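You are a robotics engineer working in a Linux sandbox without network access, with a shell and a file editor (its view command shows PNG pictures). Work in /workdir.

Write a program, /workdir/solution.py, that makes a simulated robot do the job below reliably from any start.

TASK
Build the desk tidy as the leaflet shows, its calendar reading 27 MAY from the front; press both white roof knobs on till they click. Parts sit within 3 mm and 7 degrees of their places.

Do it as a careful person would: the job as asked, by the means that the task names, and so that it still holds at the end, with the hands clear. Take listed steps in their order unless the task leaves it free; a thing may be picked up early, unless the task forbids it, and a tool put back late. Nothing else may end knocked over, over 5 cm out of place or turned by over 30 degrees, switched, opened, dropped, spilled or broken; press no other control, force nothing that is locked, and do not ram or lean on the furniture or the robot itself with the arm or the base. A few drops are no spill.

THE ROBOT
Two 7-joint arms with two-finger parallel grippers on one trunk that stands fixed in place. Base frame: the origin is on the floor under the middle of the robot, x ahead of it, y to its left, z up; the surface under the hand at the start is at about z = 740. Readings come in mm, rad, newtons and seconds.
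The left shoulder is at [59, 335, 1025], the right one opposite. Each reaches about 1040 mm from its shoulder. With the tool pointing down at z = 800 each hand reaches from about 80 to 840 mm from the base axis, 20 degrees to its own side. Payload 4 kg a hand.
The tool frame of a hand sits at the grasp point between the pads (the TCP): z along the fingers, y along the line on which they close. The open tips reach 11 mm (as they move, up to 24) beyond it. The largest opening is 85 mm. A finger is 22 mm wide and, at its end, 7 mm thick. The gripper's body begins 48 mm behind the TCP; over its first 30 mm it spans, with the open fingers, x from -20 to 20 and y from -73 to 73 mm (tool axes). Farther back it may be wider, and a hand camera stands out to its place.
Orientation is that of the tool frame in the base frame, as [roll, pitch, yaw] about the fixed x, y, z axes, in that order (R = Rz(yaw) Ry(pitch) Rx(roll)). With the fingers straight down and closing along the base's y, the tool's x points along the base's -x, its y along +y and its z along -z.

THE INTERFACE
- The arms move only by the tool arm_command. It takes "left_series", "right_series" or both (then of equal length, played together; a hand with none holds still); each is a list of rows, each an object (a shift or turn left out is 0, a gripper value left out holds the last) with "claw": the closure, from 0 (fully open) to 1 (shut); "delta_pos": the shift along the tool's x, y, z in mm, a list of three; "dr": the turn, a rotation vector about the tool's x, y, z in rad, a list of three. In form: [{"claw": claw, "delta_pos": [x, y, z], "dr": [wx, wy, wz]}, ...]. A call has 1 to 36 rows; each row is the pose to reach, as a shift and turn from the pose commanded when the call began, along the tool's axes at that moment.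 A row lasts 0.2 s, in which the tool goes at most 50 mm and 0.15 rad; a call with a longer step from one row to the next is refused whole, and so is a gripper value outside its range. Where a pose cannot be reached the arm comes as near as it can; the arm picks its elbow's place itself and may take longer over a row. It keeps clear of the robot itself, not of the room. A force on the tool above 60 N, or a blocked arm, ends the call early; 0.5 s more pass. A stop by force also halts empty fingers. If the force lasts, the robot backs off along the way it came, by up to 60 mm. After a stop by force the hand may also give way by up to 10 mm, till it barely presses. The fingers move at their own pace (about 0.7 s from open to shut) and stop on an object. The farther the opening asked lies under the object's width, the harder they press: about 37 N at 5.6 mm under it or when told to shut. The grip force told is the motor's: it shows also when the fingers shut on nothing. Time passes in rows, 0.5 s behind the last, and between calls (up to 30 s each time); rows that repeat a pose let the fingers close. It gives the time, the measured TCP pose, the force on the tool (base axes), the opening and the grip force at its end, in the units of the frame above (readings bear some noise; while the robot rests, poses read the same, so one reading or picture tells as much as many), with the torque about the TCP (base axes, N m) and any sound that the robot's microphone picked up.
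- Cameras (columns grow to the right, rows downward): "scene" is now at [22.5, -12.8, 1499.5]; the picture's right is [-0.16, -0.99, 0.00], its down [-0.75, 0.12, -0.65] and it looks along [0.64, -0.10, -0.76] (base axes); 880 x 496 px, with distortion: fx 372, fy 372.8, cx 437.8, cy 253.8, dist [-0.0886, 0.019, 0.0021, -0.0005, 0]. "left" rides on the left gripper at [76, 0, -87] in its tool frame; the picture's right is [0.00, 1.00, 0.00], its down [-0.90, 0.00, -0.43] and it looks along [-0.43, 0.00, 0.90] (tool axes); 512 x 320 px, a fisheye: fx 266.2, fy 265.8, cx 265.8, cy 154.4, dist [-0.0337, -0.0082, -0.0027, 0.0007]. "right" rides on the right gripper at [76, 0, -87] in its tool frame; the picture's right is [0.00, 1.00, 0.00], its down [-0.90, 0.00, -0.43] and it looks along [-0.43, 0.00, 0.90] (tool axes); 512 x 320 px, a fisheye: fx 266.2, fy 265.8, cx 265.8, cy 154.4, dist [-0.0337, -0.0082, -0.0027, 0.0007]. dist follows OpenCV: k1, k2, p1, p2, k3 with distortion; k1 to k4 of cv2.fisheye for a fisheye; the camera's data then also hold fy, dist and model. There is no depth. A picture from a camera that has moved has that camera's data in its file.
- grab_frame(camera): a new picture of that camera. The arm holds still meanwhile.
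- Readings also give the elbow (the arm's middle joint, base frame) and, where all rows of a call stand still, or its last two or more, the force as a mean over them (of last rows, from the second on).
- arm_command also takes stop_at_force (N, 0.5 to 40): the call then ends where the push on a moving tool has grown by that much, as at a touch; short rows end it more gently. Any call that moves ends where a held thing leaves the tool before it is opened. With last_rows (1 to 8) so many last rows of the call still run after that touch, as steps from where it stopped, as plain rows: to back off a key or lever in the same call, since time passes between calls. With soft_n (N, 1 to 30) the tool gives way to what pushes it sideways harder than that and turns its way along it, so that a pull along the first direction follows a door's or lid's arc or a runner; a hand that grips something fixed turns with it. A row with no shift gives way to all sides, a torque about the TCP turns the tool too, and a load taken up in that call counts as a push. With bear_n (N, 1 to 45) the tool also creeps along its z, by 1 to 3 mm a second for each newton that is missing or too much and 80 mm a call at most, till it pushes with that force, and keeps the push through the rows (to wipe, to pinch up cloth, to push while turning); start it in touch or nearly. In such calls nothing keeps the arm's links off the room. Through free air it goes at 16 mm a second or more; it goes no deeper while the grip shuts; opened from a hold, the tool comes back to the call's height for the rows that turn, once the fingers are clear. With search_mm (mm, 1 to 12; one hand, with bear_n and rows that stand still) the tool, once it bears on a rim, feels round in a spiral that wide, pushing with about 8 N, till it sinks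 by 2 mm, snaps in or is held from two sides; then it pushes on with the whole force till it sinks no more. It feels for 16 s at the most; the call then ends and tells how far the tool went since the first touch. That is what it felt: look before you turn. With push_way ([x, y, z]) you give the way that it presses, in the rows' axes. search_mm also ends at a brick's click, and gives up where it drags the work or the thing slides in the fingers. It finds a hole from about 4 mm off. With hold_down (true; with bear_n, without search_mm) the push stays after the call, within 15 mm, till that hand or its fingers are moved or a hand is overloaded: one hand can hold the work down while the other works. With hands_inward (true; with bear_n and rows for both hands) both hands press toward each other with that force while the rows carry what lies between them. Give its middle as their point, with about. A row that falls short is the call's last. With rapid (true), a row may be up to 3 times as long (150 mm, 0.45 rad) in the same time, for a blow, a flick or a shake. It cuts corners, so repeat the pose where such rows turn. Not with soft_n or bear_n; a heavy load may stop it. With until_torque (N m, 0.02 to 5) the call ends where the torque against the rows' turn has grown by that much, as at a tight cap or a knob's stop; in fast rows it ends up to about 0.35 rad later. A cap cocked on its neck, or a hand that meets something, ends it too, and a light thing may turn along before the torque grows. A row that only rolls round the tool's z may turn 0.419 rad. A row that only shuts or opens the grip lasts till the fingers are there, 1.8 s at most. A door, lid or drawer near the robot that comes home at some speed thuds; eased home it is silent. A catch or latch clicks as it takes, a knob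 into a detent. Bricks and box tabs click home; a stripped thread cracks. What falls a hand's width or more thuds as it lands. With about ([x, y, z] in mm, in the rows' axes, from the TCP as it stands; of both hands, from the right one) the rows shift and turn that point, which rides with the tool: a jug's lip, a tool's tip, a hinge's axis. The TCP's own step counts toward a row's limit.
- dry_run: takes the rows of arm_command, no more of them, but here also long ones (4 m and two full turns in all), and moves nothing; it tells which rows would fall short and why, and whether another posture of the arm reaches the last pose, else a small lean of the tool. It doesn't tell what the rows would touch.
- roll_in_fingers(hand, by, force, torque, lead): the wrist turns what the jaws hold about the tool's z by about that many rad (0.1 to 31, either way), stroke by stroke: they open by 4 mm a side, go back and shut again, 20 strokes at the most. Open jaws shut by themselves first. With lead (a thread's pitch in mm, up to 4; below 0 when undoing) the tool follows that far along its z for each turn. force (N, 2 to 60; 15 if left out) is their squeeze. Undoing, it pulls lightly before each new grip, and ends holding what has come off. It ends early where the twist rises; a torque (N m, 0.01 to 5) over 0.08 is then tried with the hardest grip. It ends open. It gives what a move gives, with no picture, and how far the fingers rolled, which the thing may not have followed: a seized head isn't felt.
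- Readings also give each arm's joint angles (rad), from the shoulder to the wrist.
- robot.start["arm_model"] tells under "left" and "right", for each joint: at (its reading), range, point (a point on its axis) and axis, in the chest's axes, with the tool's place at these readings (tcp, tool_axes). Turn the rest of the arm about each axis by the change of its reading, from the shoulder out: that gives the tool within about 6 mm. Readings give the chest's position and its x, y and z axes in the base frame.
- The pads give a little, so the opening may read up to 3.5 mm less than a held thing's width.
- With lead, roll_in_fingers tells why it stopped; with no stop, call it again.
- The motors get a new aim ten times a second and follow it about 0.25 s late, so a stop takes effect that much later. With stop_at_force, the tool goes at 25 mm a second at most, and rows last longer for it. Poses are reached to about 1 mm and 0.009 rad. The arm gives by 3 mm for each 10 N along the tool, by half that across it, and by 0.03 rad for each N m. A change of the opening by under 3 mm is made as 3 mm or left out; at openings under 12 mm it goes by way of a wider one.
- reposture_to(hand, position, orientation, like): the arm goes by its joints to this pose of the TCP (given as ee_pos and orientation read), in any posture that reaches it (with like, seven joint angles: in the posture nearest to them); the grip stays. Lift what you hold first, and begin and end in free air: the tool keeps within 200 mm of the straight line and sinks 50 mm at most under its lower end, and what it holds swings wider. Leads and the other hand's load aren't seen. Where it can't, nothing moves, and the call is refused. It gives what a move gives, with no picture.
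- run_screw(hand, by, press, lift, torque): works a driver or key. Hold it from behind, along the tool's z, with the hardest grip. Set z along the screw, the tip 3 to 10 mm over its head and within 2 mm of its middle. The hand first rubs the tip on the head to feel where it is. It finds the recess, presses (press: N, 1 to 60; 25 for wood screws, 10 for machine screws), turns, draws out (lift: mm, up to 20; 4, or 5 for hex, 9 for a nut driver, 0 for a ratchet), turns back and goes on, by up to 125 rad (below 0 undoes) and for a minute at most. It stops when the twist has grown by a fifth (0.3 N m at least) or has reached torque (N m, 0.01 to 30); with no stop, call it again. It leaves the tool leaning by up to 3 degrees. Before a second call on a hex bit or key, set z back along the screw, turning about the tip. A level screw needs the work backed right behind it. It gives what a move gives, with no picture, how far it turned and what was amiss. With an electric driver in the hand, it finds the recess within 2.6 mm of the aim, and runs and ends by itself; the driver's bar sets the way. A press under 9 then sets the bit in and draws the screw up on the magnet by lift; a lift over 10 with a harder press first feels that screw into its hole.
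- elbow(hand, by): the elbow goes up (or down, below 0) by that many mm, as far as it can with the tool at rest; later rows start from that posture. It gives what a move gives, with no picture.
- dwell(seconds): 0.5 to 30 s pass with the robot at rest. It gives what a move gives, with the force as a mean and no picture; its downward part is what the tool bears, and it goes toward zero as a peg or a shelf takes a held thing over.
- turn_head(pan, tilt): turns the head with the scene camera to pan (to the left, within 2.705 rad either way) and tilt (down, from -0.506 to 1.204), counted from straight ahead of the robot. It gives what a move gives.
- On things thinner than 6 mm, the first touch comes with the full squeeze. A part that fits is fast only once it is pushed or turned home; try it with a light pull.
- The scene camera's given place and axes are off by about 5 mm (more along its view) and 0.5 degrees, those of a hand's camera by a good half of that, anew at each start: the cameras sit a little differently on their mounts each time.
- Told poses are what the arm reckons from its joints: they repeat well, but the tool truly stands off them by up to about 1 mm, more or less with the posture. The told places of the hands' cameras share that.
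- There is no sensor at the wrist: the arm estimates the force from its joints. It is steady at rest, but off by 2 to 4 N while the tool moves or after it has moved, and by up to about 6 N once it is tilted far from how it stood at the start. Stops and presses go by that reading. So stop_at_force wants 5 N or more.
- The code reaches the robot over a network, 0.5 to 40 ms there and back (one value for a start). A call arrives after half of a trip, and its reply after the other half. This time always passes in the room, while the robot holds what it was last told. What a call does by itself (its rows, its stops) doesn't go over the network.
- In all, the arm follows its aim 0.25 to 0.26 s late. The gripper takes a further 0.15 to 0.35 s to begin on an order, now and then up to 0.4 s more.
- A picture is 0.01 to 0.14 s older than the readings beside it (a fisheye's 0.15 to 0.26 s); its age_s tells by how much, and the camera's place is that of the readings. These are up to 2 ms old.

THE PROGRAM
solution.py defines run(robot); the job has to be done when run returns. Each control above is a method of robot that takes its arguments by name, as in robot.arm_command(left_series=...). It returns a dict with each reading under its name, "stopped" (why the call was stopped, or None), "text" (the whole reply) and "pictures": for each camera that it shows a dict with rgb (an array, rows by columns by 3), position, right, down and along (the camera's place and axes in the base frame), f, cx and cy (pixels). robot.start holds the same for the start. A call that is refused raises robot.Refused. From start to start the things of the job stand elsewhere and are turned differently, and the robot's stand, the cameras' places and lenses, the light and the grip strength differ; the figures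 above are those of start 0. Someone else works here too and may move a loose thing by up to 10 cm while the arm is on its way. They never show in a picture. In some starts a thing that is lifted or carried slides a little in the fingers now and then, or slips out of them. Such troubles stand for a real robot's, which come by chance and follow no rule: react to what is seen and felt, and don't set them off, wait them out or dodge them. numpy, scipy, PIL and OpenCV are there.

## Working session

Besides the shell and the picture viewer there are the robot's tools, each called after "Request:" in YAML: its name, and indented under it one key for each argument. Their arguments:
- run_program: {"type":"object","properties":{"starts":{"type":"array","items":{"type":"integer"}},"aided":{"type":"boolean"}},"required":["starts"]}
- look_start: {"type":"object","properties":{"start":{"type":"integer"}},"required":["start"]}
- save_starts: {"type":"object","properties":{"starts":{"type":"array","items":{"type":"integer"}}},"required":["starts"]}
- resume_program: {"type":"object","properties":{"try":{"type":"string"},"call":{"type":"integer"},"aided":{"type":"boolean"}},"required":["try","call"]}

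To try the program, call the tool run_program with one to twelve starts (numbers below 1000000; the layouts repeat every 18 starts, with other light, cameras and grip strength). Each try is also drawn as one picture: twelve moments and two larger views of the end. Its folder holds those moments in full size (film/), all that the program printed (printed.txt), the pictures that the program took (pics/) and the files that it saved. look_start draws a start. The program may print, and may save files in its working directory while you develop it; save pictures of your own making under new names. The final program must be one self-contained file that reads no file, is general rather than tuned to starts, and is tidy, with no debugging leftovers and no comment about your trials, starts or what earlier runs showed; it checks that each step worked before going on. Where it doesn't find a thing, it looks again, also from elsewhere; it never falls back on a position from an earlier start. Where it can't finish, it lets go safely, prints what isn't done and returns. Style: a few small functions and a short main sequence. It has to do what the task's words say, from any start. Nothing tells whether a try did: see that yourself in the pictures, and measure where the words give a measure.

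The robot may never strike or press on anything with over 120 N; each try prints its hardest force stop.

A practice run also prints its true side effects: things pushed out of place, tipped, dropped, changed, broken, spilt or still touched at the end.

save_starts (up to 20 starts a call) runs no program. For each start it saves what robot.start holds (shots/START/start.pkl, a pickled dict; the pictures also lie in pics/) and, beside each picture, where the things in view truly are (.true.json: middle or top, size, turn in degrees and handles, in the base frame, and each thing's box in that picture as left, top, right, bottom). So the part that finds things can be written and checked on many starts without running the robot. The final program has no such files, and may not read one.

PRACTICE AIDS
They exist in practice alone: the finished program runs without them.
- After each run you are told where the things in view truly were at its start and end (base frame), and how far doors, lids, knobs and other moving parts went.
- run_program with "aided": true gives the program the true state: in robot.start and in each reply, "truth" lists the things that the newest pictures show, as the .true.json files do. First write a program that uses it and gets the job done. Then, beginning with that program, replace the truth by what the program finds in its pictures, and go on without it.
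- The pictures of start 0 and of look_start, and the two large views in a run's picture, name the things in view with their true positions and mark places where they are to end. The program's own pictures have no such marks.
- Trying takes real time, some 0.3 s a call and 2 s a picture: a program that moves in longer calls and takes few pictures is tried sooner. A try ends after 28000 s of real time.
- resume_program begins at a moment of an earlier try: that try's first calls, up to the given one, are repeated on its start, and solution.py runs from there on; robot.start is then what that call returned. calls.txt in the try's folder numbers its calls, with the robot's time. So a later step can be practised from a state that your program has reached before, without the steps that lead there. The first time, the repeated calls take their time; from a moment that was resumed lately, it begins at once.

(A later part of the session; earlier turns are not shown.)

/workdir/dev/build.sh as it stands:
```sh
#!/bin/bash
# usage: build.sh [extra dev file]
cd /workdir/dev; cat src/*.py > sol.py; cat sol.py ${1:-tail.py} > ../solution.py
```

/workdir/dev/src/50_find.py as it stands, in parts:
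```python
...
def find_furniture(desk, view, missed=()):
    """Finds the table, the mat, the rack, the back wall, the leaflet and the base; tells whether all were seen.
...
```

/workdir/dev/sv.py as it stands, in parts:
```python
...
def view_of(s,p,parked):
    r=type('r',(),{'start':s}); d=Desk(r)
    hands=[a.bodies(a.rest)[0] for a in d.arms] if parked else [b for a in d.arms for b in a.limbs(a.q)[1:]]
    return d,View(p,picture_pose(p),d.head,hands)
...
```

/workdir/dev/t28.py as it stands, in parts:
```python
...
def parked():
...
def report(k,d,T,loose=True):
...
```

```bash
cd /workdir/dev; cat > t63.py <<'E'
from t28 import *
for i,(k,s,p,T) in enumerate(parked()):
    if i%2!=int(sys.argv[1]) or k<int(sys.argv[2]): continue
    d,v=view_of(s,p,True)
    ok=find_furniture(d,v)
    if not ok: print(k,'NOT OK')
    report(k,d,T,False)
    if k%9==2:
        if not find_furniture(d,v): print(k,'second NOT OK')
        report(k,d,T,False)
    print('.',end='',flush=True)
E
./build.sh; (timeout 570 python t63.py 0 400 > /tmp/h1.txt 2>&1 & timeout 570 python t63.py 1 400 > /tmp/h2.txt 2>&1; wait); cat /tmp/h1.txt; echo; cat /tmp/h2.txt; sed -n 1,60p mock.py
```

```text
........................
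.......................# kinematic mock: perfect vision, checks planning and travel
from t10 import *
import sol, traceback
class Refused(Exception): pass
class M:
    Refused=Refused
    def __init__(s,k):
        s.start=R(k if k<10 or k==11 else 108+k).start; s.st=dict(s.start); s.t=0; s.n=0; s.desk=None
    def setT(s,h,T):
        s.st[h+'_ee_pos']=T[:3,3]; s.st[h+'_orientation']=Rotation.from_matrix(T[:3,:3]).as_euler('xyz'); a=s.desk.arms[HANDS.index(h)]; q=a.posture(T)
        if np.isnan(q).any(): print('   UNREACHABLE',h,T[:3,3].round(),[f.name for f in traceback.extract_stack()[-6:-2]])
        else: s.st[h+'_joint angles']=q*a.signs
    def out(s): s.n+=1; return dict(s.st,stopped=None,text='')
    def reposture_to(s,hand,position,orientation,like):
        s.t+=.8+abs(np.array(like)-s.st[hand+'_joint angles']).max()/.32
        s.setT(hand,pose(position,Rotation.from_euler('xyz',orientation).as_matrix())); return s.out()
    def arm_command(s,**kw):
        h=[h for h in HANDS if h+'_series' in kw][0]; rows=kw[h+'_series']; a=s.desk.arms[HANDS.index(h)]; s.t+=.5+.2*len(rows)
        s.setT(h,a.aim@pose(rows[-1]['delta_pos'],rows[-1].get('dr',(0,0,0))))
        if 'claw' in rows[-1]: s.st[h+'_grip_width']=85*(1-rows[-1]['claw']) or W[0]; s.t+=.7
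        return s.out()
    def dwell(s,seconds): s.t+=seconds; return s.out()
W=[0]; DBG={}; import os; SKIP=[x for x in os.environ.get('ONLY','').split(',') if x]
def go(k,lay,verbose):
    m=M(k); d=Desk(m); m.desk=d
    sol.NOTE=lambda *w: print('  ',*[('%.1f'%x if isinstance(x,float) else x) for x in w]) if w[0] in verbose and (w[0]!='travel' or w[2]<0) and (w[0]!='plan' or not w[8] or w[4] or max(w[10])>20) else None
    for a in d.arms: d.park(a)
    for n,T in lay.items(): (d.parts[n] if n in d.parts else getattr(d,n)).local=T
    for n in [*RACKED,'back wall']: d.parts[n].home=d.parts[n].T
    Desk.look=lambda s,a: (m.dwell(.5),None)[1]
    def sv(desk,arm):
        w=desk.other(arm)
        if arm.held:
            if w.aim is w.rest: print('   NO WATCHER',arm.held.name)
            elif 'watch' in verbose:
                e=(w.T@w.mount)[:3,3]-arm.held.middle; print('   watch',arm.held.name,'d %.0f'%np.linalg.norm(e),'face %.2f'%abs(unit(e)@arm.T[:3,1]),'up %.2f'%unit(e)[2])
        return []
    sol.side_views=sv
    sol.recognise=sol.settle=sol.read_prints=lambda *a: True
    sol.hole_in=lambda *a:-Z
    sol.measure_tidy=lambda *a:1; sol.measure_held=lambda *a:None; sol.fit=lambda *a:[np.ones(30)]
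    sol.search=lambda view,bodies,starts,*a:[(1,bodies[0].T)]
    th=sol.take_hold
    def t(arm,S,T,o,w): W[0]=w; r=th(arm,S,T,o,w); W[0]=0; return r
    sol.take_hold=t
    try:
        for p in d.parts.values():
            if SKIP and p.name not in SKIP and p.shape is not BACK_WALL: p.parent,p.seat,p.local=d.base,p.place,p.place; continue
            t0=time.time(); install(d,p)
            if p.shape is BACK_WALL: persist(d,'base',lambda:bring_round(d),5)
            if 'time' in verbose: print('  ',p.name,'sim %.0f cpu %.1f'%(m.t,time.time()-t0))
        print(k,'OK sim %.0f calls %d'%(m.t,m.n))
    except Trouble as e: print(k,'FAIL',p.name,e,[f.name+str(f.lineno) for f in traceback.extract_tb(e.__traceback__)][2:]); DBG.update(d=d,e=e)
    sol.take_hold=th
def layout(k):
    L=pickle.load(open(f'/tmp/lay{k}.pkl','rb')); K={p.name:p for p in kit()}; D=data(k) if k<10 or k==11 else None
    for n,m in NAMES.items() if D else ():
        t=truth(D,n)
        if t: L[m]=tpose(t[0],BASE if m=='base' else K[m].shape)
    c=L['cream cube']; L['cream cube']=pose(c[:3,3],Z*(-np.pi/2+(heading(c)+np.pi/4)%(np.pi/2)-np.pi/4))@spin(X,-np.pi/2)
```

Request:
run_program:
  starts: [515,519,600,601,602,603,604,605,606,607,608,609]

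```text
start 515: the program ran to its end; ended at 769 s after 310 calls; force stops 0; side effects: none; picture: runs/032_start515/film.png
truly, at the start (base frame, mm): desk tidy base middle [449.0, 39.0, 746.0], turned 11.0 degrees; tidy back wall middle [725.0, -15.0, 783.0], turned -91.0 degrees; tall inner wall middle [601.0, 304.0, 798.0], turned -110.0 degrees; tall inner wall middle [558.0, 185.0, 798.0], turned -110.0 degrees; end wall middle [632.0, 390.0, 783.0], turned -110.0 degrees; end wall middle [587.0, 265.0, 783.0], turned -110.0 degrees; front panel middle [534.0, 392.0, 779.0], turned 70.0 degrees; front panel middle [501.0, 297.0, 779.0], turned -110.0 degrees; pen divider middle [572.0, 224.0, 779.0], turned -110.0 degrees; pen divider middle [617.0, 348.0, 779.0], turned -110.0 degrees; little drawer middle [887.0, -513.0, 752.0], turned -25.0 degrees; calendar shelf middle [664.0, -470.0, 761.0], turned -8.0 degrees; green month bar middle [362.0, -221.0, 746.0], turned 81.0 degrees; blue month bar middle [576.0, -78.0, 746.0], turned 2.0 degrees; white month bar middle [639.0, -265.0, 752.0], turned -168.0 degrees; pink date cube middle [479.0, -432.0, 758.0], turned 133.0 degrees
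truly, at the end (base frame, mm): desk tidy base middle [449.0, 40.0, 746.0], turned 10.0 degrees; tidy back wall middle [452.0, 25.0, 756.0], turned -170.0 degrees; tall inner wall middle [601.0, 304.0, 798.0], turned -110.0 degrees; tall inner wall middle [558.0, 185.0, 798.0], turned -110.0 degrees; end wall middle [632.0, 390.0, 783.0], turned -110.0 degrees; end wall middle [587.0, 265.0, 783.0], turned -110.0 degrees; front panel middle [534.0, 392.0, 779.0], turned 70.0 degrees; front panel middle [501.0, 297.0, 779.0], turned -110.0 degrees; pen divider middle [572.0, 224.0, 779.0], turned -110.0 degrees; pen divider middle [617.0, 348.0, 779.0], turned -110.0 degrees; little drawer middle [887.0, -513.0, 752.0], turned -25.0 degrees; calendar shelf middle [664.0, -470.0, 761.0], turned -8.0 degrees; green month bar middle [362.0, -221.0, 746.0], turned 81.0 degrees; blue month bar middle [576.0, -78.0, 746.0], turned 2.0 degrees; white month bar middle [639.0, -265.0, 752.0], turned -168.0 degrees; pink date cube middle [479.0, -432.0, 758.0], turned 133.0 degrees
back wall: it slipped out of the fingers
Stopped: the back wall is not to be found
Not done: back wall, left tall wall, right tall wall, left end wall, right end wall, left front panel, right front panel, left divider, right divider, drawer, shelf, green bar, blue bar, white bar, pink cube, cream cube, roof, left knob, right knob, flower

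start 519: the program ran to its end; ended at 1592 s after 987 calls; force stops 0; side effects: none; picture: runs/032_start519/film.png
truly, at the start (base frame, mm): desk tidy base middle [565.0, 50.0, 746.0], turned -180.0 degrees; tidy back wall middle [758.0, -19.0, 783.0], turned -82.0 degrees; tall inner wall middle [764.0, 288.0, 798.0], turned -98.0 degrees; tall inner wall middle [746.0, 163.0, 798.0], turned -98.0 degrees; end wall middle [777.0, 378.0, 783.0], turned -98.0 degrees; end wall middle [758.0, 248.0, 783.0], turned -98.0 degrees; front panel middle [682.0, 361.0, 779.0], turned 82.0 degrees; front panel middle [668.0, 262.0, 779.0], turned -98.0 degrees; pen divider middle [752.0, 204.0, 779.0], turned -98.0 degrees; pen divider middle [771.0, 335.0, 779.0], turned -98.0 degrees; little drawer middle [466.0, -162.0, 752.0], turned -173.0 degrees; calendar shelf middle [657.0, -548.0, 757.0], turned 118.0 degrees; green month bar middle [706.0, -182.0, 746.0], turned -7.0 degrees; blue month bar middle [630.0, -128.0, 746.0], turned 64.0 degrees; white month bar middle [698.0, -383.0, 752.0], turned -154.0 degrees; pink date cube middle [842.0, -371.0, 762.0], turned 78.0 degrees
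truly, at the end (base frame, mm): desk tidy base middle [482.0, 37.0, 746.0], turned -90.0 degrees; tidy back wall middle [506.0, 37.0, 784.0], turned 90.0 degrees; tall inner wall middle [482.0, 74.0, 799.0], turned -91.0 degrees; tall inner wall middle [481.0, -1.0, 799.0], turned -90.0 degrees; end wall middle [482.0, 145.0, 784.0], turned -91.0 degrees; end wall middle [481.0, -72.0, 784.0], turned -90.0 degrees; front panel middle [457.0, 118.0, 788.0], turned 89.0 degrees; front panel middle [456.0, -44.0, 788.0], turned -90.0 degrees; pen divider middle [481.0, -38.0, 788.0], turned 90.0 degrees; pen divider middle [482.0, 111.0, 788.0], turned 89.0 degrees; little drawer middle [467.0, 37.0, 765.0], turned -90.0 degrees; calendar shelf middle [474.0, 37.0, 796.0], turned -90.0 degrees; white month bar middle [452.0, 37.0, 791.0], turned -90.0 degrees; pink date cube middle [463.0, 56.0, 815.0], turned -91.0 degrees; cream date cube middle [463.0, 18.0, 815.0], turned -91.0 degrees; tidy roof middle [472.0, 36.0, 840.0], turned -91.0 degrees

start 600: the program ran to its end; ended at 1774 s after 1045 calls; force stops 0; side effects: none; picture: runs/032_start600/film.png
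truly, at the start (base frame, mm): desk tidy base middle [576.0, -10.0, 746.0], turned -167.0 degrees; tidy back wall middle [822.0, 31.0, 783.0], turned -84.0 degrees; tall inner wall middle [720.0, 350.0, 798.0], turned -120.0 degrees; tall inner wall middle [657.0, 240.0, 798.0], turned -120.0 degrees; end wall middle [765.0, 428.0, 783.0], turned -120.0 degrees; end wall middle [700.0, 314.0, 783.0], turned -120.0 degrees; front panel middle [670.0, 448.0, 779.0], turned 60.0 degrees; front panel middle [620.0, 361.0, 779.0], turned -120.0 degrees; pen divider middle [678.0, 276.0, 779.0], turned -120.0 degrees; pen divider middle [743.0, 390.0, 779.0], turned -120.0 degrees; little drawer middle [953.0, -305.0, 752.0], turned 175.0 degrees; calendar shelf middle [831.0, -474.0, 757.0], turned 97.0 degrees; green month bar middle [487.0, -293.0, 746.0], turned -14.0 degrees; blue month bar middle [742.0, 7.0, 746.0], turned -94.0 degrees; white month bar middle [556.0, -471.0, 746.0], turned 170.0 degrees; pink date cube middle [664.0, -184.0, 764.0], turned 108.0 degrees
truly, at the end (base frame, mm): desk tidy base middle [481.0, 4.0, 746.0], turned -88.0 degrees; tidy back wall middle [505.0, 5.0, 784.0], turned 92.0 degrees; tall inner wall middle [478.0, 42.0, 799.0], turned -88.0 degrees; tall inner wall middle [481.0, -34.0, 799.0], turned -88.0 degrees; end wall middle [476.0, 112.0, 784.0], turned -88.0 degrees; end wall middle [484.0, -105.0, 784.0], turned -87.0 degrees; front panel middle [452.0, 84.0, 788.0], turned 92.0 degrees; front panel middle [458.0, -78.0, 788.0], turned -88.0 degrees; pen divider middle [483.0, -71.0, 788.0], turned -87.0 degrees; pen divider middle [477.0, 78.0, 788.0], turned 92.0 degrees; little drawer middle [466.0, 3.0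, 765.0], turned -88.0 degrees; calendar shelf middle [472.0, 3.0, 796.0], turned -88.0 degrees; white month bar middle [450.0, 2.0, 791.0], turned -88.0 degrees; pink date cube middle [461.0, 22.0, 815.0], turned -88.0 degrees; cream date cube middle [462.0, -16.0, 815.0], turned -88.0 degrees; tidy roof middle [470.0, 3.0, 840.0], turned 92.0 degrees
pink cube: it slipped out of the fingers
cream cube: it slipped out of the fingers
roof: there is no way to grip it as it lies

start 601: the program ran to its end; ended at 1196 s after 596 calls; force stops 0; side effects: none; picture: runs/032_start601/film.png
truly, at the start (base frame, mm): desk tidy base middle [479.0, 92.0, 746.0], turned -177.0 degrees; tidy back wall middle [687.0, 47.0, 783.0], turned -93.0 degrees; tall inner wall middle [593.0, 407.0, 798.0], turned -64.0 degrees; tall inner wall middle [648.0, 293.0, 798.0], turned -64.0 degrees; end wall middle [553.0, 488.0, 783.0], turned -64.0 degrees; end wall middle [611.0, 370.0, 783.0], turned -64.0 degrees; front panel middle [484.0, 420.0, 779.0], turned 116.0 degrees; front panel middle [528.0, 330.0, 779.0], turned -64.0 degrees; pen divider middle [630.0, 330.0, 779.0], turned -64.0 degrees; pen divider middle [573.0, 449.0, 779.0], turned -64.0 degrees; little drawer middle [567.0, -213.0, 758.0], turned -82.0 degrees; calendar shelf middle [513.0, -37.0, 757.0], turned -161.0 degrees; green month bar middle [501.0, -469.0, 746.0], turned 113.0 degrees; blue month bar middle [531.0, -137.0, 752.0], turned -1.0 degrees; white month bar middle [725.0, -264.0, 749.0], turned -4.0 degrees; pink date cube middle [416.0, -337.0, 761.0], turned 34.0 degrees
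truly, at the end (base frame, mm): desk tidy base middle [407.0, 68.0, 746.0], turned -98.0 degrees; tidy back wall middle [431.0, 65.0, 784.0], turned -98.0 degrees; tall inner wall middle [411.0, 106.0, 799.0], turned -98.0 degrees; tall inner wall middle [400.0, 31.0, 799.0], turned -98.0 degrees; end wall middle [422.0, 176.0, 784.0], turned -99.0 degrees; end wall middle [390.0, -39.0, 784.0], turned -98.0 degrees; front panel middle [393.0, 152.0, 788.0], turned 81.0 degrees; front panel middle [525.0, 328.0, 779.0], turned -64.0 degrees; pen divider middle [631.0, 330.0, 779.0], turned -64.0 degrees; pen divider middle [573.0, 449.0, 779.0], turned -64.0 degrees; little drawer middle [567.0, -213.0, 758.0], turned -82.0 degrees; calendar shelf middle [513.0, -37.0, 757.0], turned -161.0 degrees; green month bar middle [501.0, -469.0, 746.0], turned 113.0 degrees; blue month bar middle [531.0, -137.0, 752.0], turned -1.0 degrees; white month bar middle [725.0, -264.0, 749.0], turned -4.0 degrees; pink date cube middle [416.0, -337.0, 761.0], turned 34.0 degrees
left front panel: it slipped out of the fingers
right front panel: there is no way to grip it as it lies
right front panel: there is no way to grip it as it lies
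right front panel: there is no way to grip it as it lies
right front panel: there is no way to grip it as it lies
right front panel: there is no way to grip it as it lies
right front panel: there is no way to grip it as it lies
right front panel: there is no way to grip it as it lies
right front panel: there is no way to grip it as it lies
right front panel: there is no way to grip it as it lies
right front panel: there is no way to grip it as it lies
right front panel: there is no way to grip it as it lies
right front panel: there is no way to grip it as it lies
Stopped: the right front panel would not go in its place
Not done: right front panel, left divider, right divider, drawer, shelf, green bar, blue bar, white bar, pink cube, cream cube, roof, left knob, right knob, flower

start 602: the program ran to its end; ended at 1557 s after 954 calls; force stops 0; side effects: none; picture: runs/032_start602/film.png
truly, at the start (base frame, mm): desk tidy base middle [472.0, 38.0, 746.0], turned -138.0 degrees; tidy back wall middle [728.0, 64.0, 783.0], turned -88.0 degrees; tall inner wall middle [572.0, 399.0, 798.0], turned -107.0 degrees; tall inner wall middle [535.0, 278.0, 798.0], turned -107.0 degrees; end wall middle [598.0, 485.0, 783.0], turned -107.0 degrees; end wall middle [560.0, 359.0, 783.0], turned -107.0 degrees; front panel middle [501.0, 483.0, 779.0], turned 73.0 degrees; front panel middle [472.0, 387.0, 779.0], turned -107.0 degrees; pen divider middle [547.0, 317.0, 779.0], turned -107.0 degrees; pen divider middle [586.0, 443.0, 779.0], turned -107.0 degrees; little drawer middle [627.0, -247.0, 758.0], turned -155.0 degrees; calendar shelf middle [498.0, -447.0, 757.0], turned -11.0 degrees; green month bar middle [745.0, -415.0,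 746.0], turned 107.0 degrees; blue month bar middle [446.0, -255.0, 746.0], turned -55.0 degrees; white month bar middle [496.0, -327.0, 749.0], turned -156.0 degrees; pink date cube middle [564.0, -124.0, 764.0], turned 33.0 degrees
truly, at the end (base frame, mm): desk tidy base middle [460.0, 27.0, 746.0], turned -98.0 degrees; tidy back wall middle [484.0, 23.0, 784.0], turned 82.0 degrees; tall inner wall middle [465.0, 64.0, 799.0], turned -99.0 degrees; tall inner wall middle [453.0, -10.0, 799.0], turned -99.0 degrees; end wall middle [475.0, 134.0, 784.0], turned -99.0 degrees; end wall middle [443.0, -80.0, 784.0], turned -98.0 degrees; front panel middle [446.0, 111.0, 788.0], turned 81.0 degrees; front panel middle [422.0, -49.0, 788.0], turned -98.0 degrees; pen divider middle [448.0, -47.0, 788.0], turned -98.0 degrees; pen divider middle [470.0, 101.0, 788.0], turned -99.0 degrees; little drawer middle [446.0, 29.0, 765.0], turned -99.0 degrees; calendar shelf middle [451.0, 28.0, 796.0], turned -99.0 degrees; white month bar middle [430.0, 32.0, 791.0], turned -99.0 degrees; pink date cube middle [443.0, 48.0, 815.0], turned -99.0 degrees; cream date cube middle [437.0, 12.0, 815.0], turned -99.0 degrees; tidy roof middle [450.0, 29.0, 840.0], turned 81.0 degrees
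shelf: it is not as it was

start 603: the program ran to its end; ended at 1526 s after 954 calls; force stops 0; side effects: none; picture: runs/032_start603/film.png
truly, at the start (base frame, mm): desk tidy base middle [551.0, 13.0, 746.0], turned -90.0 degrees; tidy back wall middle [662.0, -5.0, 783.0], turned -95.0 degrees; tall inner wall middle [661.0, 347.0, 798.0], turned -86.0 degrees; tall inner wall middle [669.0, 221.0, 798.0], turned -86.0 degrees; end wall middle [655.0, 438.0, 783.0], turned -86.0 degrees; end wall middle [663.0, 306.0, 783.0], turned -86.0 degrees; front panel middle [565.0, 401.0, 779.0], turned 94.0 degrees; front panel middle [571.0, 301.0, 779.0], turned -86.0 degrees; pen divider middle [666.0, 262.0, 779.0], turned -86.0 degrees; pen divider middle [657.0, 394.0, 779.0], turned -86.0 degrees; little drawer middle [373.0, -62.0, 752.0], turned 46.0 degrees; calendar shelf middle [845.0, -238.0, 757.0], turned -82.0 degrees; green month bar middle [404.0, -191.0, 746.0], turned 153.0 degrees; blue month bar middle [429.0, 20.0, 746.0], turned -7.0 degrees; white month bar middle [553.0, -216.0, 752.0], turned 156.0 degrees; pink date cube middle [685.0, -477.0, 758.0], turned -95.0 degrees
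truly, at the end (base frame, mm): desk tidy base middle [551.0, 13.0, 746.0], turned -90.0 degrees; tidy back wall middle [575.0, 13.0, 784.0], turned -90.0 degrees; tall inner wall middle [551.0, 51.0, 799.0], turned -90.0 degrees; tall inner wall middle [550.0, -24.0, 799.0], turned -91.0 degrees; end wall middle [551.0, 122.0, 784.0], turned -91.0 degrees; end wall middle [550.0, -95.0, 784.0], turned -90.0 degrees; front panel middle [526.0, 94.0, 788.0], turned 90.0 degrees; front panel middle [525.0, -67.0, 788.0], turned -90.0 degrees; pen divider middle [550.0, -61.0, 788.0], turned -90.0 degrees; pen divider middle [551.0, 88.0, 788.0], turned -90.0 degrees; little drawer middle [537.0, 13.0, 765.0], turned -90.0 degrees; calendar shelf middle [543.0, 13.0, 796.0], turned -90.0 degrees; white month bar middle [521.0, 14.0, 791.0], turned -90.0 degrees; pink date cube middle [532.0, 33.0, 815.0], turned -90.0 degrees; cream date cube middle [532.0, -5.0, 815.0], turned -91.0 degrees; tidy roof middle [541.0, 13.0, 840.0], turned -90.0 degrees
shelf: the fingers missed it

start 604: the program ran to its end; ended at 1642 s after 1066 calls; force stops 0; side effects: none; picture: runs/032_start604/film.png
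truly, at the start (base frame, mm): desk tidy base middle [360.0, 64.0, 746.0], turned 12.0 degrees; tidy back wall middle [666.0, -59.0, 783.0], turned -67.0 degrees; tall inner wall middle [516.0, 313.0, 798.0], turned -105.0 degrees; tall inner wall middle [484.0, 191.0, 798.0], turned -105.0 degrees; end wall middle [539.0, 401.0, 783.0], turned -105.0 degrees; end wall middle [505.0, 274.0, 783.0], turned -105.0 degrees; front panel middle [442.0, 395.0, 779.0], turned 75.0 degrees; front panel middle [417.0, 298.0, 779.0], turned -105.0 degrees; pen divider middle [494.0, 231.0, 779.0], turned -105.0 degrees; pen divider middle [528.0, 359.0, 779.0], turned -105.0 degrees; little drawer middle [683.0, -483.0, 758.0], turned -25.0 degrees; calendar shelf middle [491.0, -82.0, 757.0], turned -6.0 degrees; green month bar middle [368.0, -192.0, 746.0], turned -117.0 degrees; blue month bar middle [554.0, -36.0, 746.0], turned -91.0 degrees; white month bar middle [587.0, -408.0, 752.0], turned 17.0 degrees; pink date cube middle [482.0, -271.0, 763.0], turned 35.0 degrees
truly, at the end (base frame, mm): desk tidy base middle [359.0, 27.0, 746.0], turned -98.0 degrees; tidy back wall middle [383.0, 23.0, 784.0], turned -98.0 degrees; tall inner wall middle [364.0, 64.0, 799.0], turned -99.0 degrees; tall inner wall middle [353.0, -10.0, 799.0], turned -99.0 degrees; end wall middle [374.0, 134.0, 784.0], turned -99.0 degrees; end wall middle [343.0, -80.0, 784.0], turned -98.0 degrees; front panel middle [345.0, 111.0, 788.0], turned 82.0 degrees; front panel middle [322.0, -50.0, 788.0], turned -98.0 degrees; pen divider middle [348.0, -47.0, 788.0], turned -98.0 degrees; pen divider middle [369.0, 101.0, 788.0], turned -99.0 degrees; little drawer middle [344.0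, 30.0, 765.0], turned -99.0 degrees; calendar shelf middle [351.0, 28.0, 796.0], turned -98.0 degrees; white month bar middle [330.0, 31.0, 791.0], turned -98.0 degrees; pink date cube middle [342.0, 48.0, 815.0], turned -98.0 degrees; cream date cube middle [338.0, 12.0, 815.0], turned -99.0 degrees; tidy roof middle [350.0, 28.0, 840.0], turned 82.0 degrees
drawer: the fingers missed it
drawer: the fingers missed it
green bar: it is not as it was

start 605: the program ran to its end; ended at 1551 s after 967 calls; force stops 0; side effects: none; picture: runs/032_start605/film.png
truly, at the start (base frame, mm): desk tidy base middle [449.0, 40.0, 746.0], turned 11.0 degrees; tidy back wall middle [725.0, -14.0, 783.0], turned -91.0 degrees; tall inner wall middle [601.0, 304.0, 798.0], turned -110.0 degrees; tall inner wall middle [558.0, 185.0, 798.0], turned -110.0 degrees; end wall middle [631.0, 390.0, 783.0], turned -110.0 degrees; end wall middle [587.0, 266.0, 783.0], turned -110.0 degrees; front panel middle [534.0, 392.0, 779.0], turned 70.0 degrees; front panel middle [501.0, 298.0, 779.0], turned -110.0 degrees; pen divider middle [572.0, 224.0, 779.0], turned -110.0 degrees; pen divider middle [617.0, 348.0, 779.0], turned -110.0 degrees; little drawer middle [887.0, -512.0, 752.0], turned -25.0 degrees; calendar shelf middle [665.0, -469.0, 761.0], turned -8.0 degrees; green month bar middle [362.0, -221.0, 746.0], turned 81.0 degrees; blue month bar middle [576.0, -77.0, 746.0], turned 2.0 degrees; white month bar middle [639.0, -265.0, 752.0], turned -168.0 degrees; pink date cube middle [479.0, -431.0, 758.0], turned 133.0 degrees
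truly, at the end (base frame, mm): desk tidy base middle [440.0, 17.0, 746.0], turned -89.0 degrees; tidy back wall middle [464.0, 17.0, 784.0], turned 91.0 degrees; tall inner wall middle [439.0, 54.0, 799.0], turned -89.0 degrees; tall inner wall middle [440.0, -21.0, 799.0], turned -90.0 degrees; end wall middle [438.0, 125.0, 784.0], turned -90.0 degrees; end wall middle [441.0, -92.0, 784.0], turned -89.0 degrees; front panel middle [414.0, 98.0, 788.0], turned 91.0 degrees; front panel middle [415.0, -64.0, 788.0], turned -89.0 degrees; pen divider middle [440.0, -58.0, 788.0], turned -89.0 degrees; pen divider middle [439.0, 91.0, 788.0], turned -89.0 degrees; little drawer middle [424.0, 17.0, 765.0], turned -89.0 degrees; calendar shelf middle [432.0, 17.0, 796.0], turned -89.0 degrees; white month bar middle [410.0, 17.0, 791.0], turned -89.0 degrees; pink date cube middle [421.0, 36.0, 815.0], turned -89.0 degrees; cream date cube middle [421.0, -2.0, 815.0], turned -90.0 degrees; tidy roof middle [430.0, 16.0, 840.0], turned 91.0 degrees

start 606: the program ran to its end; ended at 1593 s after 975 calls; force stops 0; side effects: none; picture: runs/032_start606/film.png
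truly, at the start (base frame, mm): desk tidy base middle [572.0, -19.0, 746.0], turned -30.0 degrees; tidy back wall middle [809.0, 41.0, 783.0], turned -81.0 degrees; tall inner wall middle [684.0, 307.0, 798.0], turned -89.0 degrees; tall inner wall middle [686.0, 181.0, 798.0], turned -89.0 degrees; end wall middle [682.0, 398.0, 783.0], turned -89.0 degrees; end wall middle [685.0, 266.0, 783.0], turned -89.0 degrees; front panel middle [590.0, 365.0, 779.0], turned 91.0 degrees; front panel middle [593.0, 265.0, 779.0], turned -89.0 degrees; pen divider middle [686.0, 222.0, 779.0], turned -89.0 degrees; pen divider middle [683.0, 354.0, 779.0], turned -89.0 degrees; little drawer middle [751.0, -388.0, 758.0], turned -20.0 degrees; calendar shelf middle [560.0, -210.0, 757.0], turned -133.0 degrees; green month bar middle [668.0, -377.0, 752.0], turned -52.0 degrees; blue month bar middle [445.0, -353.0, 746.0], turned -146.0 degrees; white month bar middle [541.0, -392.0, 746.0], turned -121.0 degrees; pink date cube middle [754.0, -573.0, 758.0], turned 32.0 degrees
truly, at the end (base frame, mm): desk tidy base middle [480.0, 5.0, 746.0], turned -91.0 degrees; tidy back wall middle [504.0, 5.0, 784.0], turned -91.0 degrees; tall inner wall middle [479.0, 43.0, 799.0], turned -91.0 degrees; tall inner wall middle [478.0, -33.0, 799.0], turned -91.0 degrees; end wall middle [480.0, 114.0, 784.0], turned -91.0 degrees; end wall middle [478.0, -103.0, 784.0], turned -91.0 degrees; front panel middle [455.0, 86.0, 788.0], turned 89.0 degrees; front panel middle [453.0, -75.0, 788.0], turned -91.0 degrees; pen divider middle [478.0, -69.0, 788.0], turned -91.0 degrees; pen divider middle [480.0, 80.0, 788.0], turned -91.0 degrees; little drawer middle [464.0, 5.0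, 765.0], turned -90.0 degrees; calendar shelf middle [471.0, 6.0, 796.0], turned -91.0 degrees; white month bar middle [450.0, 6.0, 791.0], turned -91.0 degrees; pink date cube middle [460.0, 25.0, 815.0], turned -91.0 degrees; cream date cube middle [461.0, -13.0, 815.0], turned -91.0 degrees; tidy roof middle [469.0, 5.0, 840.0], turned 89.0 degrees
shelf: it is not as it was
roof: there is no way to grip it as it lies

start 607: the program ran to its end; ended at 1644 s after 998 calls; force stops 0; side effects: none; picture: runs/032_start607/film.png
truly, at the start (base frame, mm): desk tidy base middle [629.0, 85.0, 746.0], turned 93.0 degrees; tidy back wall middle [763.0, 77.0, 783.0], turned -89.0 degrees; tall inner wall middle [698.0, 402.0, 798.0], turned -104.0 degrees; tall inner wall middle [668.0, 279.0, 798.0], turned -104.0 degrees; end wall middle [720.0, 490.0, 783.0], turned -104.0 degrees; end wall middle [688.0, 362.0, 783.0], turned -104.0 degrees; front panel middle [623.0, 482.0, 779.0], turned 76.0 degrees; front panel middle [599.0, 385.0, 779.0], turned -104.0 degrees; pen divider middle [678.0, 319.0, 779.0], turned -104.0 degrees; pen divider middle [709.0, 447.0, 779.0], turned -104.0 degrees; little drawer middle [717.0, -461.0, 752.0], turned 2.0 degrees; calendar shelf middle [490.0, -256.0, 757.0], turned -7.0 degrees; green month bar middle [461.0, 53.0, 746.0], turned -68.0 degrees; blue month bar middle [395.0, -107.0, 746.0], turned -179.0 degrees; white month bar middle [822.0, -270.0, 752.0], turned -124.0 degrees; pink date cube middle [511.0, -463.0, 758.0], turned -171.0 degrees
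truly, at the end (base frame, mm): desk tidy base middle [364.0, 63.0, 746.0], turned -87.0 degrees; tidy back wall middle [388.0, 64.0, 784.0], turned 93.0 degrees; tall inner wall middle [361.0, 101.0, 799.0], turned -87.0 degrees; tall inner wall middle [366.0, 25.0, 799.0], turned -87.0 degrees; end wall middle [357.0, 172.0, 784.0], turned -87.0 degrees; end wall middle [370.0, -45.0, 784.0], turned -86.0 degrees; front panel middle [334.0, 143.0, 788.0], turned 93.0 degrees; front panel middle [343.0, -19.0, 788.0], turned -87.0 degrees; pen divider middle [368.0, -11.0, 788.0], turned -86.0 degrees; pen divider middle [359.0, 138.0, 788.0], turned -87.0 degrees; little drawer middle [350.0, 62.0, 765.0], turned -87.0 degrees; calendar shelf middle [356.0, 63.0, 796.0], turned -86.0 degrees; white month bar middle [334.0, 62.0, 791.0], turned -86.0 degrees; pink date cube middle [344.0, 81.0, 815.0], turned -86.0 degrees; cream date cube middle [346.0, 43.0, 815.0], turned -87.0 degrees; tidy roof middle [355.0, 62.0, 840.0], turned -87.0 degrees

start 608: the program ran to its end; ended at 1384 s after 894 calls; force stops 0; side effects: none; picture: runs/032_start608/film.png
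truly, at the start (base frame, mm): desk tidy base middle [455.0, 4.0, 746.0], turned -87.0 degrees; tidy back wall middle [690.0, 98.0, 783.0], turned -94.0 degrees; tall inner wall middle [523.0, 333.0, 798.0], turned -81.0 degrees; tall inner wall middle [543.0, 208.0, 798.0], turned -81.0 degrees; end wall middle [509.0, 423.0, 783.0], turned -81.0 degrees; end wall middle [530.0, 292.0, 783.0], turned -81.0 degrees; front panel middle [423.0, 378.0, 779.0], turned 99.0 degrees; front panel middle [439.0, 279.0, 779.0], turned -81.0 degrees; pen divider middle [537.0, 249.0, 779.0], turned -81.0 degrees; pen divider middle [516.0, 379.0, 779.0], turned -81.0 degrees; little drawer middle [564.0, 67.0, 752.0], turned 158.0 degrees; calendar shelf middle [622.0, -414.0, 763.0], turned -1.0 degrees; green month bar middle [402.0, -448.0, 746.0], turned 92.0 degrees; blue month bar middle [663.0, -304.0, 752.0], turned -12.0 degrees; white month bar middle [413.0, -340.0, 746.0], turned 177.0 degrees; pink date cube middle [349.0, -145.0, 758.0], turned 75.0 degrees
truly, at the end (base frame, mm): desk tidy base middle [456.0, 5.0, 746.0], turned -88.0 degrees; tidy back wall middle [480.0, 6.0, 784.0], turned -88.0 degrees; tall inner wall middle [454.0, 42.0, 799.0], turned -88.0 degrees; tall inner wall middle [457.0, -33.0, 799.0], turned -88.0 degrees; end wall middle [451.0, 113.0, 784.0], turned -88.0 degrees; end wall middle [460.0, -104.0, 784.0], turned -88.0 degrees; front panel middle [427.0, 85.0, 788.0], turned 92.0 degrees; front panel middle [434.0, -77.0, 788.0], turned -88.0 degrees; pen divider middle [459.0, -70.0, 788.0], turned -87.0 degrees; pen divider middle [453.0, 79.0, 788.0], turned -88.0 degrees; little drawer middle [442.0, 4.0, 765.0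], turned -88.0 degrees; calendar shelf middle [448.0, 5.0, 796.0], turned -88.0 degrees; white month bar middle [426.0, 3.0, 791.0], turned -88.0 degrees; pink date cube middle [437.0, 23.0, 815.0], turned -88.0 degrees; cream date cube middle [438.0, -14.0, 815.0], turned -88.0 degrees; tidy roof middle [446.0, 4.0, 840.0], turned -88.0 degrees

start 609: the program ran to its end; ended at 1571 s after 959 calls; force stops 0; side effects: none; picture: runs/032_start609/film.png
truly, at the start (base frame, mm): desk tidy base middle [565.0, 50.0, 746.0], turned -180.0 degrees; tidy back wall middle [758.0, -19.0, 783.0], turned -82.0 degrees; tall inner wall middle [764.0, 288.0, 798.0], turned -98.0 degrees; tall inner wall middle [746.0, 163.0, 798.0], turned -98.0 degrees; end wall middle [777.0, 378.0, 783.0], turned -98.0 degrees; end wall middle [758.0, 248.0, 783.0], turned -98.0 degrees; front panel middle [682.0, 361.0, 779.0], turned 82.0 degrees; front panel middle [668.0, 262.0, 779.0], turned -98.0 degrees; pen divider middle [752.0, 204.0, 779.0], turned -98.0 degrees; pen divider middle [771.0, 335.0, 779.0], turned -98.0 degrees; little drawer middle [466.0, -162.0, 752.0], turned -173.0 degrees; calendar shelf middle [657.0, -548.0, 757.0], turned 118.0 degrees; green month bar middle [706.0, -182.0, 746.0], turned -7.0 degrees; blue month bar middle [630.0, -128.0, 746.0], turned 64.0 degrees; white month bar middle [698.0, -383.0, 752.0], turned -154.0 degrees; pink date cube middle [842.0, -371.0, 762.0], turned 78.0 degrees
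truly, at the end (base frame, mm): desk tidy base middle [482.0, 40.0, 746.0], turned -90.0 degrees; tidy back wall middle [506.0, 40.0, 784.0], turned 90.0 degrees; tall inner wall middle [482.0, 78.0, 799.0], turned -91.0 degrees; tall inner wall middle [481.0, 2.0, 799.0], turned -91.0 degrees; end wall middle [482.0, 148.0, 784.0], turned -91.0 degrees; end wall middle [480.0, -69.0, 784.0], turned -90.0 degrees; front panel middle [457.0, 121.0, 788.0], turned 89.0 degrees; front panel middle [456.0, -40.0, 788.0], turned -91.0 degrees; pen divider middle [481.0, -35.0, 788.0], turned 90.0 degrees; pen divider middle [482.0, 114.0, 788.0], turned 89.0 degrees; little drawer middle [468.0, 40.0, 765.0], turned -91.0 degrees; calendar shelf middle [474.0, 40.0, 796.0], turned -91.0 degrees; white month bar middle [452.0, 39.0, 791.0], turned -91.0 degrees; pink date cube middle [462.0, 58.0, 815.0], turned -90.0 degrees; cream date cube middle [463.0, 21.0, 815.0], turned -91.0 degrees; tidy roof middle [473.0, 40.0, 840.0], turned -91.0 degrees
```

```bash
cd /workdir/dev; grep -n "right front panel" -A14 ../runs/032_start601/log.txt | cut -c1-170 | sed -n 1,40p; echo; grep -v "^.* travel" ../runs/032_start515/log.txt | cut -c1-150 | head -70
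```

```text
92:324@579 ===== right front panel
93:331@590 settle right front panel 0.86 0.80 0.94 [531.48 332.74 779.06] [ 0.   -0.15  0.99]
94:331@590 draw right front panel left True [-45.   -77.94   0.  ] 9.98
95-338@620 drawn [-45.08 -77.98 -45.22] [-0.8  2.1  2. ] None
96-339@621 MISHAP there is no way to grip it as it lies
97:348@633 settle right front panel 0.25 0.25 0.33 [515.47 283.25 777.82] [0.03 0.06 1.  ]
98-348@633 promise 0.42 [553.61 368.22 746.  ]
99-351@637 locate 1.73
100-354@644 locate 1.72
101-357@652 locate 1.10
102:357@652 settle right front panel 0.82 0.70 0.75 [530.85 332.35 778.58] [ 0.01 -0.15  0.99]
103:357@652 draw right front panel left True [-45.   -77.94   0.  ] 2.91
104-362@672 drawn [-44.54 -77.55 -79.59] [-1.8  4.4  4.7] None
105-363@675 MISHAP there is no way to grip it as it lies
106:370@683 settle right front panel 0.07 0.05 0.01 [510.4  279.69 781.52] [ 0.02 -0.12  0.99]
107-370@683 promise 0.27 [505.61 335.22 746.  ]
108-373@686 locate 1.78
109-376@693 locate 1.15
110-379@705 locate 1.17
111:379@705 settle right front panel 0.77 0.69 0.78 [531.06 332.41 778.72] [ 0.   -0.15  0.99]
112:379@705 draw right front panel left True [-45.   -77.94   0.  ] 3.36
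113-384@720 drawn [-45.28 -78.25 -56.83] [-0.8  1.6  2.6] None
114-385@722 MISHAP there is no way to grip it as it lies
115:392@729 settle right front panel 0.26 0.23 0.23 [513.12 282.71 776.97] [ 0.04 -0.04  1.  ]
116-392@729 promise 0.41 [565.61 389.22 746.  ]
117-395@733 locate 0.00
118-398@736 promise 0.27 [520.61 347.22 746.  ]
119-401@739 locate 0.01
120-404@744 promise 0.20 [565.61 389.22 746.  ]
121-407@748 locate 2.26
122-410@754 locate 0.83
123-413@766 locate 0.85
124:413@766 settle right front panel 0.85 0.79 0.67 [523.97 328.36 778.83] [-0.01  0.14  0.99]
125:413@766 draw right front panel left True [-45.   -77.94   0.  ] 1.50
126-418@790 drawn [-45.53 -77.59 -57.4 ] [-0.5  2.   0.8] None
127-419@792 MISHAP there is no way to grip it as it lies
128:426@798 settle right front panel 0.08 0.05 0.00 [459.53 231.06 781.24] [ 0.03 -0.11  0.99]
129-426@798 promise 0.18 [508.61 335.22 746.  ]
130-429@800 locate 2.68
131-432@807 locate 1.62

19@76 tidy 0.83 [0.8] [449.23  39.51 753.02] 10.32
19@76 tidy 0.68 [0.7] [449.27  39.51 753.02] -169.70
19@76 mount left 5 [0.19 3.07 1.81 0.1  0.21 0.12]
35@115 tidy 0.81 [0.8] [449.51  39.55 753.02] 10.53
35@115 tidy 0.64 [0.6] [449.51  39.55 753.02] -169.46
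35@115 mount right 5 [ 0.88  0.95  1.32  0.24 -0.03 -0.03]
35@115 ===== back wall
41@129 settle back wall 0.86 0.83 0.98 [725.26 -14.66 783.04] [-0.   -0.01  1.  ]
41@129 plan back wall right slack 0.00 w 6 final True tilts [15. 15.]
44@134 settle back wall 0.87 0.85 0.98 [725.06 -14.63 783.36] [0.   0.01 1.  ]
47@140 grip 6 5.90
57@154 tidy 0.92 [0.9] [449.52  39.64 753.47] 10.44
61@162 tidy 0.96 [1.] [449.52  39.68 753.4 ] 10.48
63@164 held [0.64 0.64 0.64] 0.82 [ 0. -0.  0.  0.  0. -0.]
65@168 lower (0,0) -0.60 [ 0.1 -0.7  5.8] None
71@174 tidy 1.00 [1.] [449.37  39.7  752.92] 10.48
73@175 SITS back wall 0.62 [ 0.07  2.66  1.72  2.21 -0.33  0.02]
80@185 settle back wall 0.80 0.79 0.98 [444.37  62.37 782.01] [0.   0.02 1.  ]
80@185 tidy 0.52 [0.5] [448.71  39.55 752.18] 10.18
80@185 tidy 0.32 [0.3] [448.3   33.82 752.18] 7.23
80@185 tidy 0.52 [0.5] [448.69  39.6  752.25] 10.18
80@185 tidy 0.52 [0.5] [448.7   39.56 752.2 ] 10.18
80@185 tidy 0.42 [0.4] [447.1   47.8  753.03] 10.35
80@185 tidy 0.66 [0.7] [450.26  30.45 752.99] 10.15
80@185 tidy 0.65 [0.7] [450.14  30.51 753.09] 10.16
80@185 plan back wall left slack 0.00 w 6 final True tilts [1. 0.]
83@190 settle back wall 0.73 0.70 0.97 [443.85  63.91 783.38] [0.   0.02 1.  ]
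86@196 grip 6 5.90
94@202 tidy 0.17 [0.2] [450.08  30.98 753.36] 7.34
94@202 tidy 0.82 [0.8] [448.42  40.25 753.34] 10.09
94@202 tidy 0.13 [0.1] [456.37  31.83 753.85] 7.25
94@202 tidy 0.13 [0.1] [443.88  30.11 752.8 ] 7.42
94@202 tidy 0.82 [0.8] [448.42  40.26 753.43] 10.08
94@202 tidy 0.16 [0.2] [451.38  23.18 753.47] 8.88
94@202 tidy 0.82 [0.8] [448.42  40.27 753.48] 10.06
95@204 STOPPED arm_command stopped in row 5 (left hand): the held thing left the tool; the commanded pose is now the measured one
95@204 MISHAP it slipped out of the fingers
99@209 promise 0.07 [487.88  -6.3  746.  ]
102@214 promise 0.06 [487.88  -6.3  746.  ]
105@219 promise 0.10 [325.88   5.7  746.  ]
108@224 promise 0.10 [325.88   5.7  746.  ]
111@227 promise 0.10 [325.88   5.7  746.  ]
114@231 promise 0.10 [325.88   5.7  746.  ]
117@236 promise 0.10 [325.88   5.7  746.  ]
120@239 promise 0.10 [325.88   5.7  746.  ]
123@243 promise 0.10 [325.88   5.7  746.  ]
126@247 promise 0.10 [325.88   5.7  746.  ]
129@250 promise 0.10 [325.88   5.7  746.  ]
132@253 promise 0.10 [325.88   5.7  746.  ]
136@260 promise 0.10 [325.88   5.7  746.  ]
139@264 promise 0.10 [325.88   5.7  746.  ]
142@269 promise 0.18 [1027.88  134.7   746.  ]
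147@277 locate 1.52
152@289 locate 1.38
156@305 locate 1.10
156@305 settle back wall 0.17 0.14 0.57 [1036.75  226.97  777.88] [-0.    0.17 -0.98]
159@316 locate 1.01
159@316 settle back wall 0.10 0.01 0.56 [1042.43  203.99  776.53] [-0.01 -0.52  0.86]
162@326 promise 0.16 [913.88 170.7  746.  ]
165@330 locate 1.14
168@340 locate 0.86
171@357 locate 0.79
171@357 settle back wall 0.19 0.04 0.54 [1001.49  223.49  808.11] [-0.4   0.37  0.84]
174@366 locate 0.68
174@366 settle back wall 0.13 0.04 0.58 [1012.93  217.48  795.22] [-0.24 -0.05  0.97]
177@374 promise 0.16 [889.88 131.7  746.  ]
180@379 locate 1.22
183@387 locate 0.73
186@400 locate 0.70
186@400 settle back wall 0.12 0.10 0.50 [958.26 193.15 813.87] [-0.36  0.13  0.92]
```

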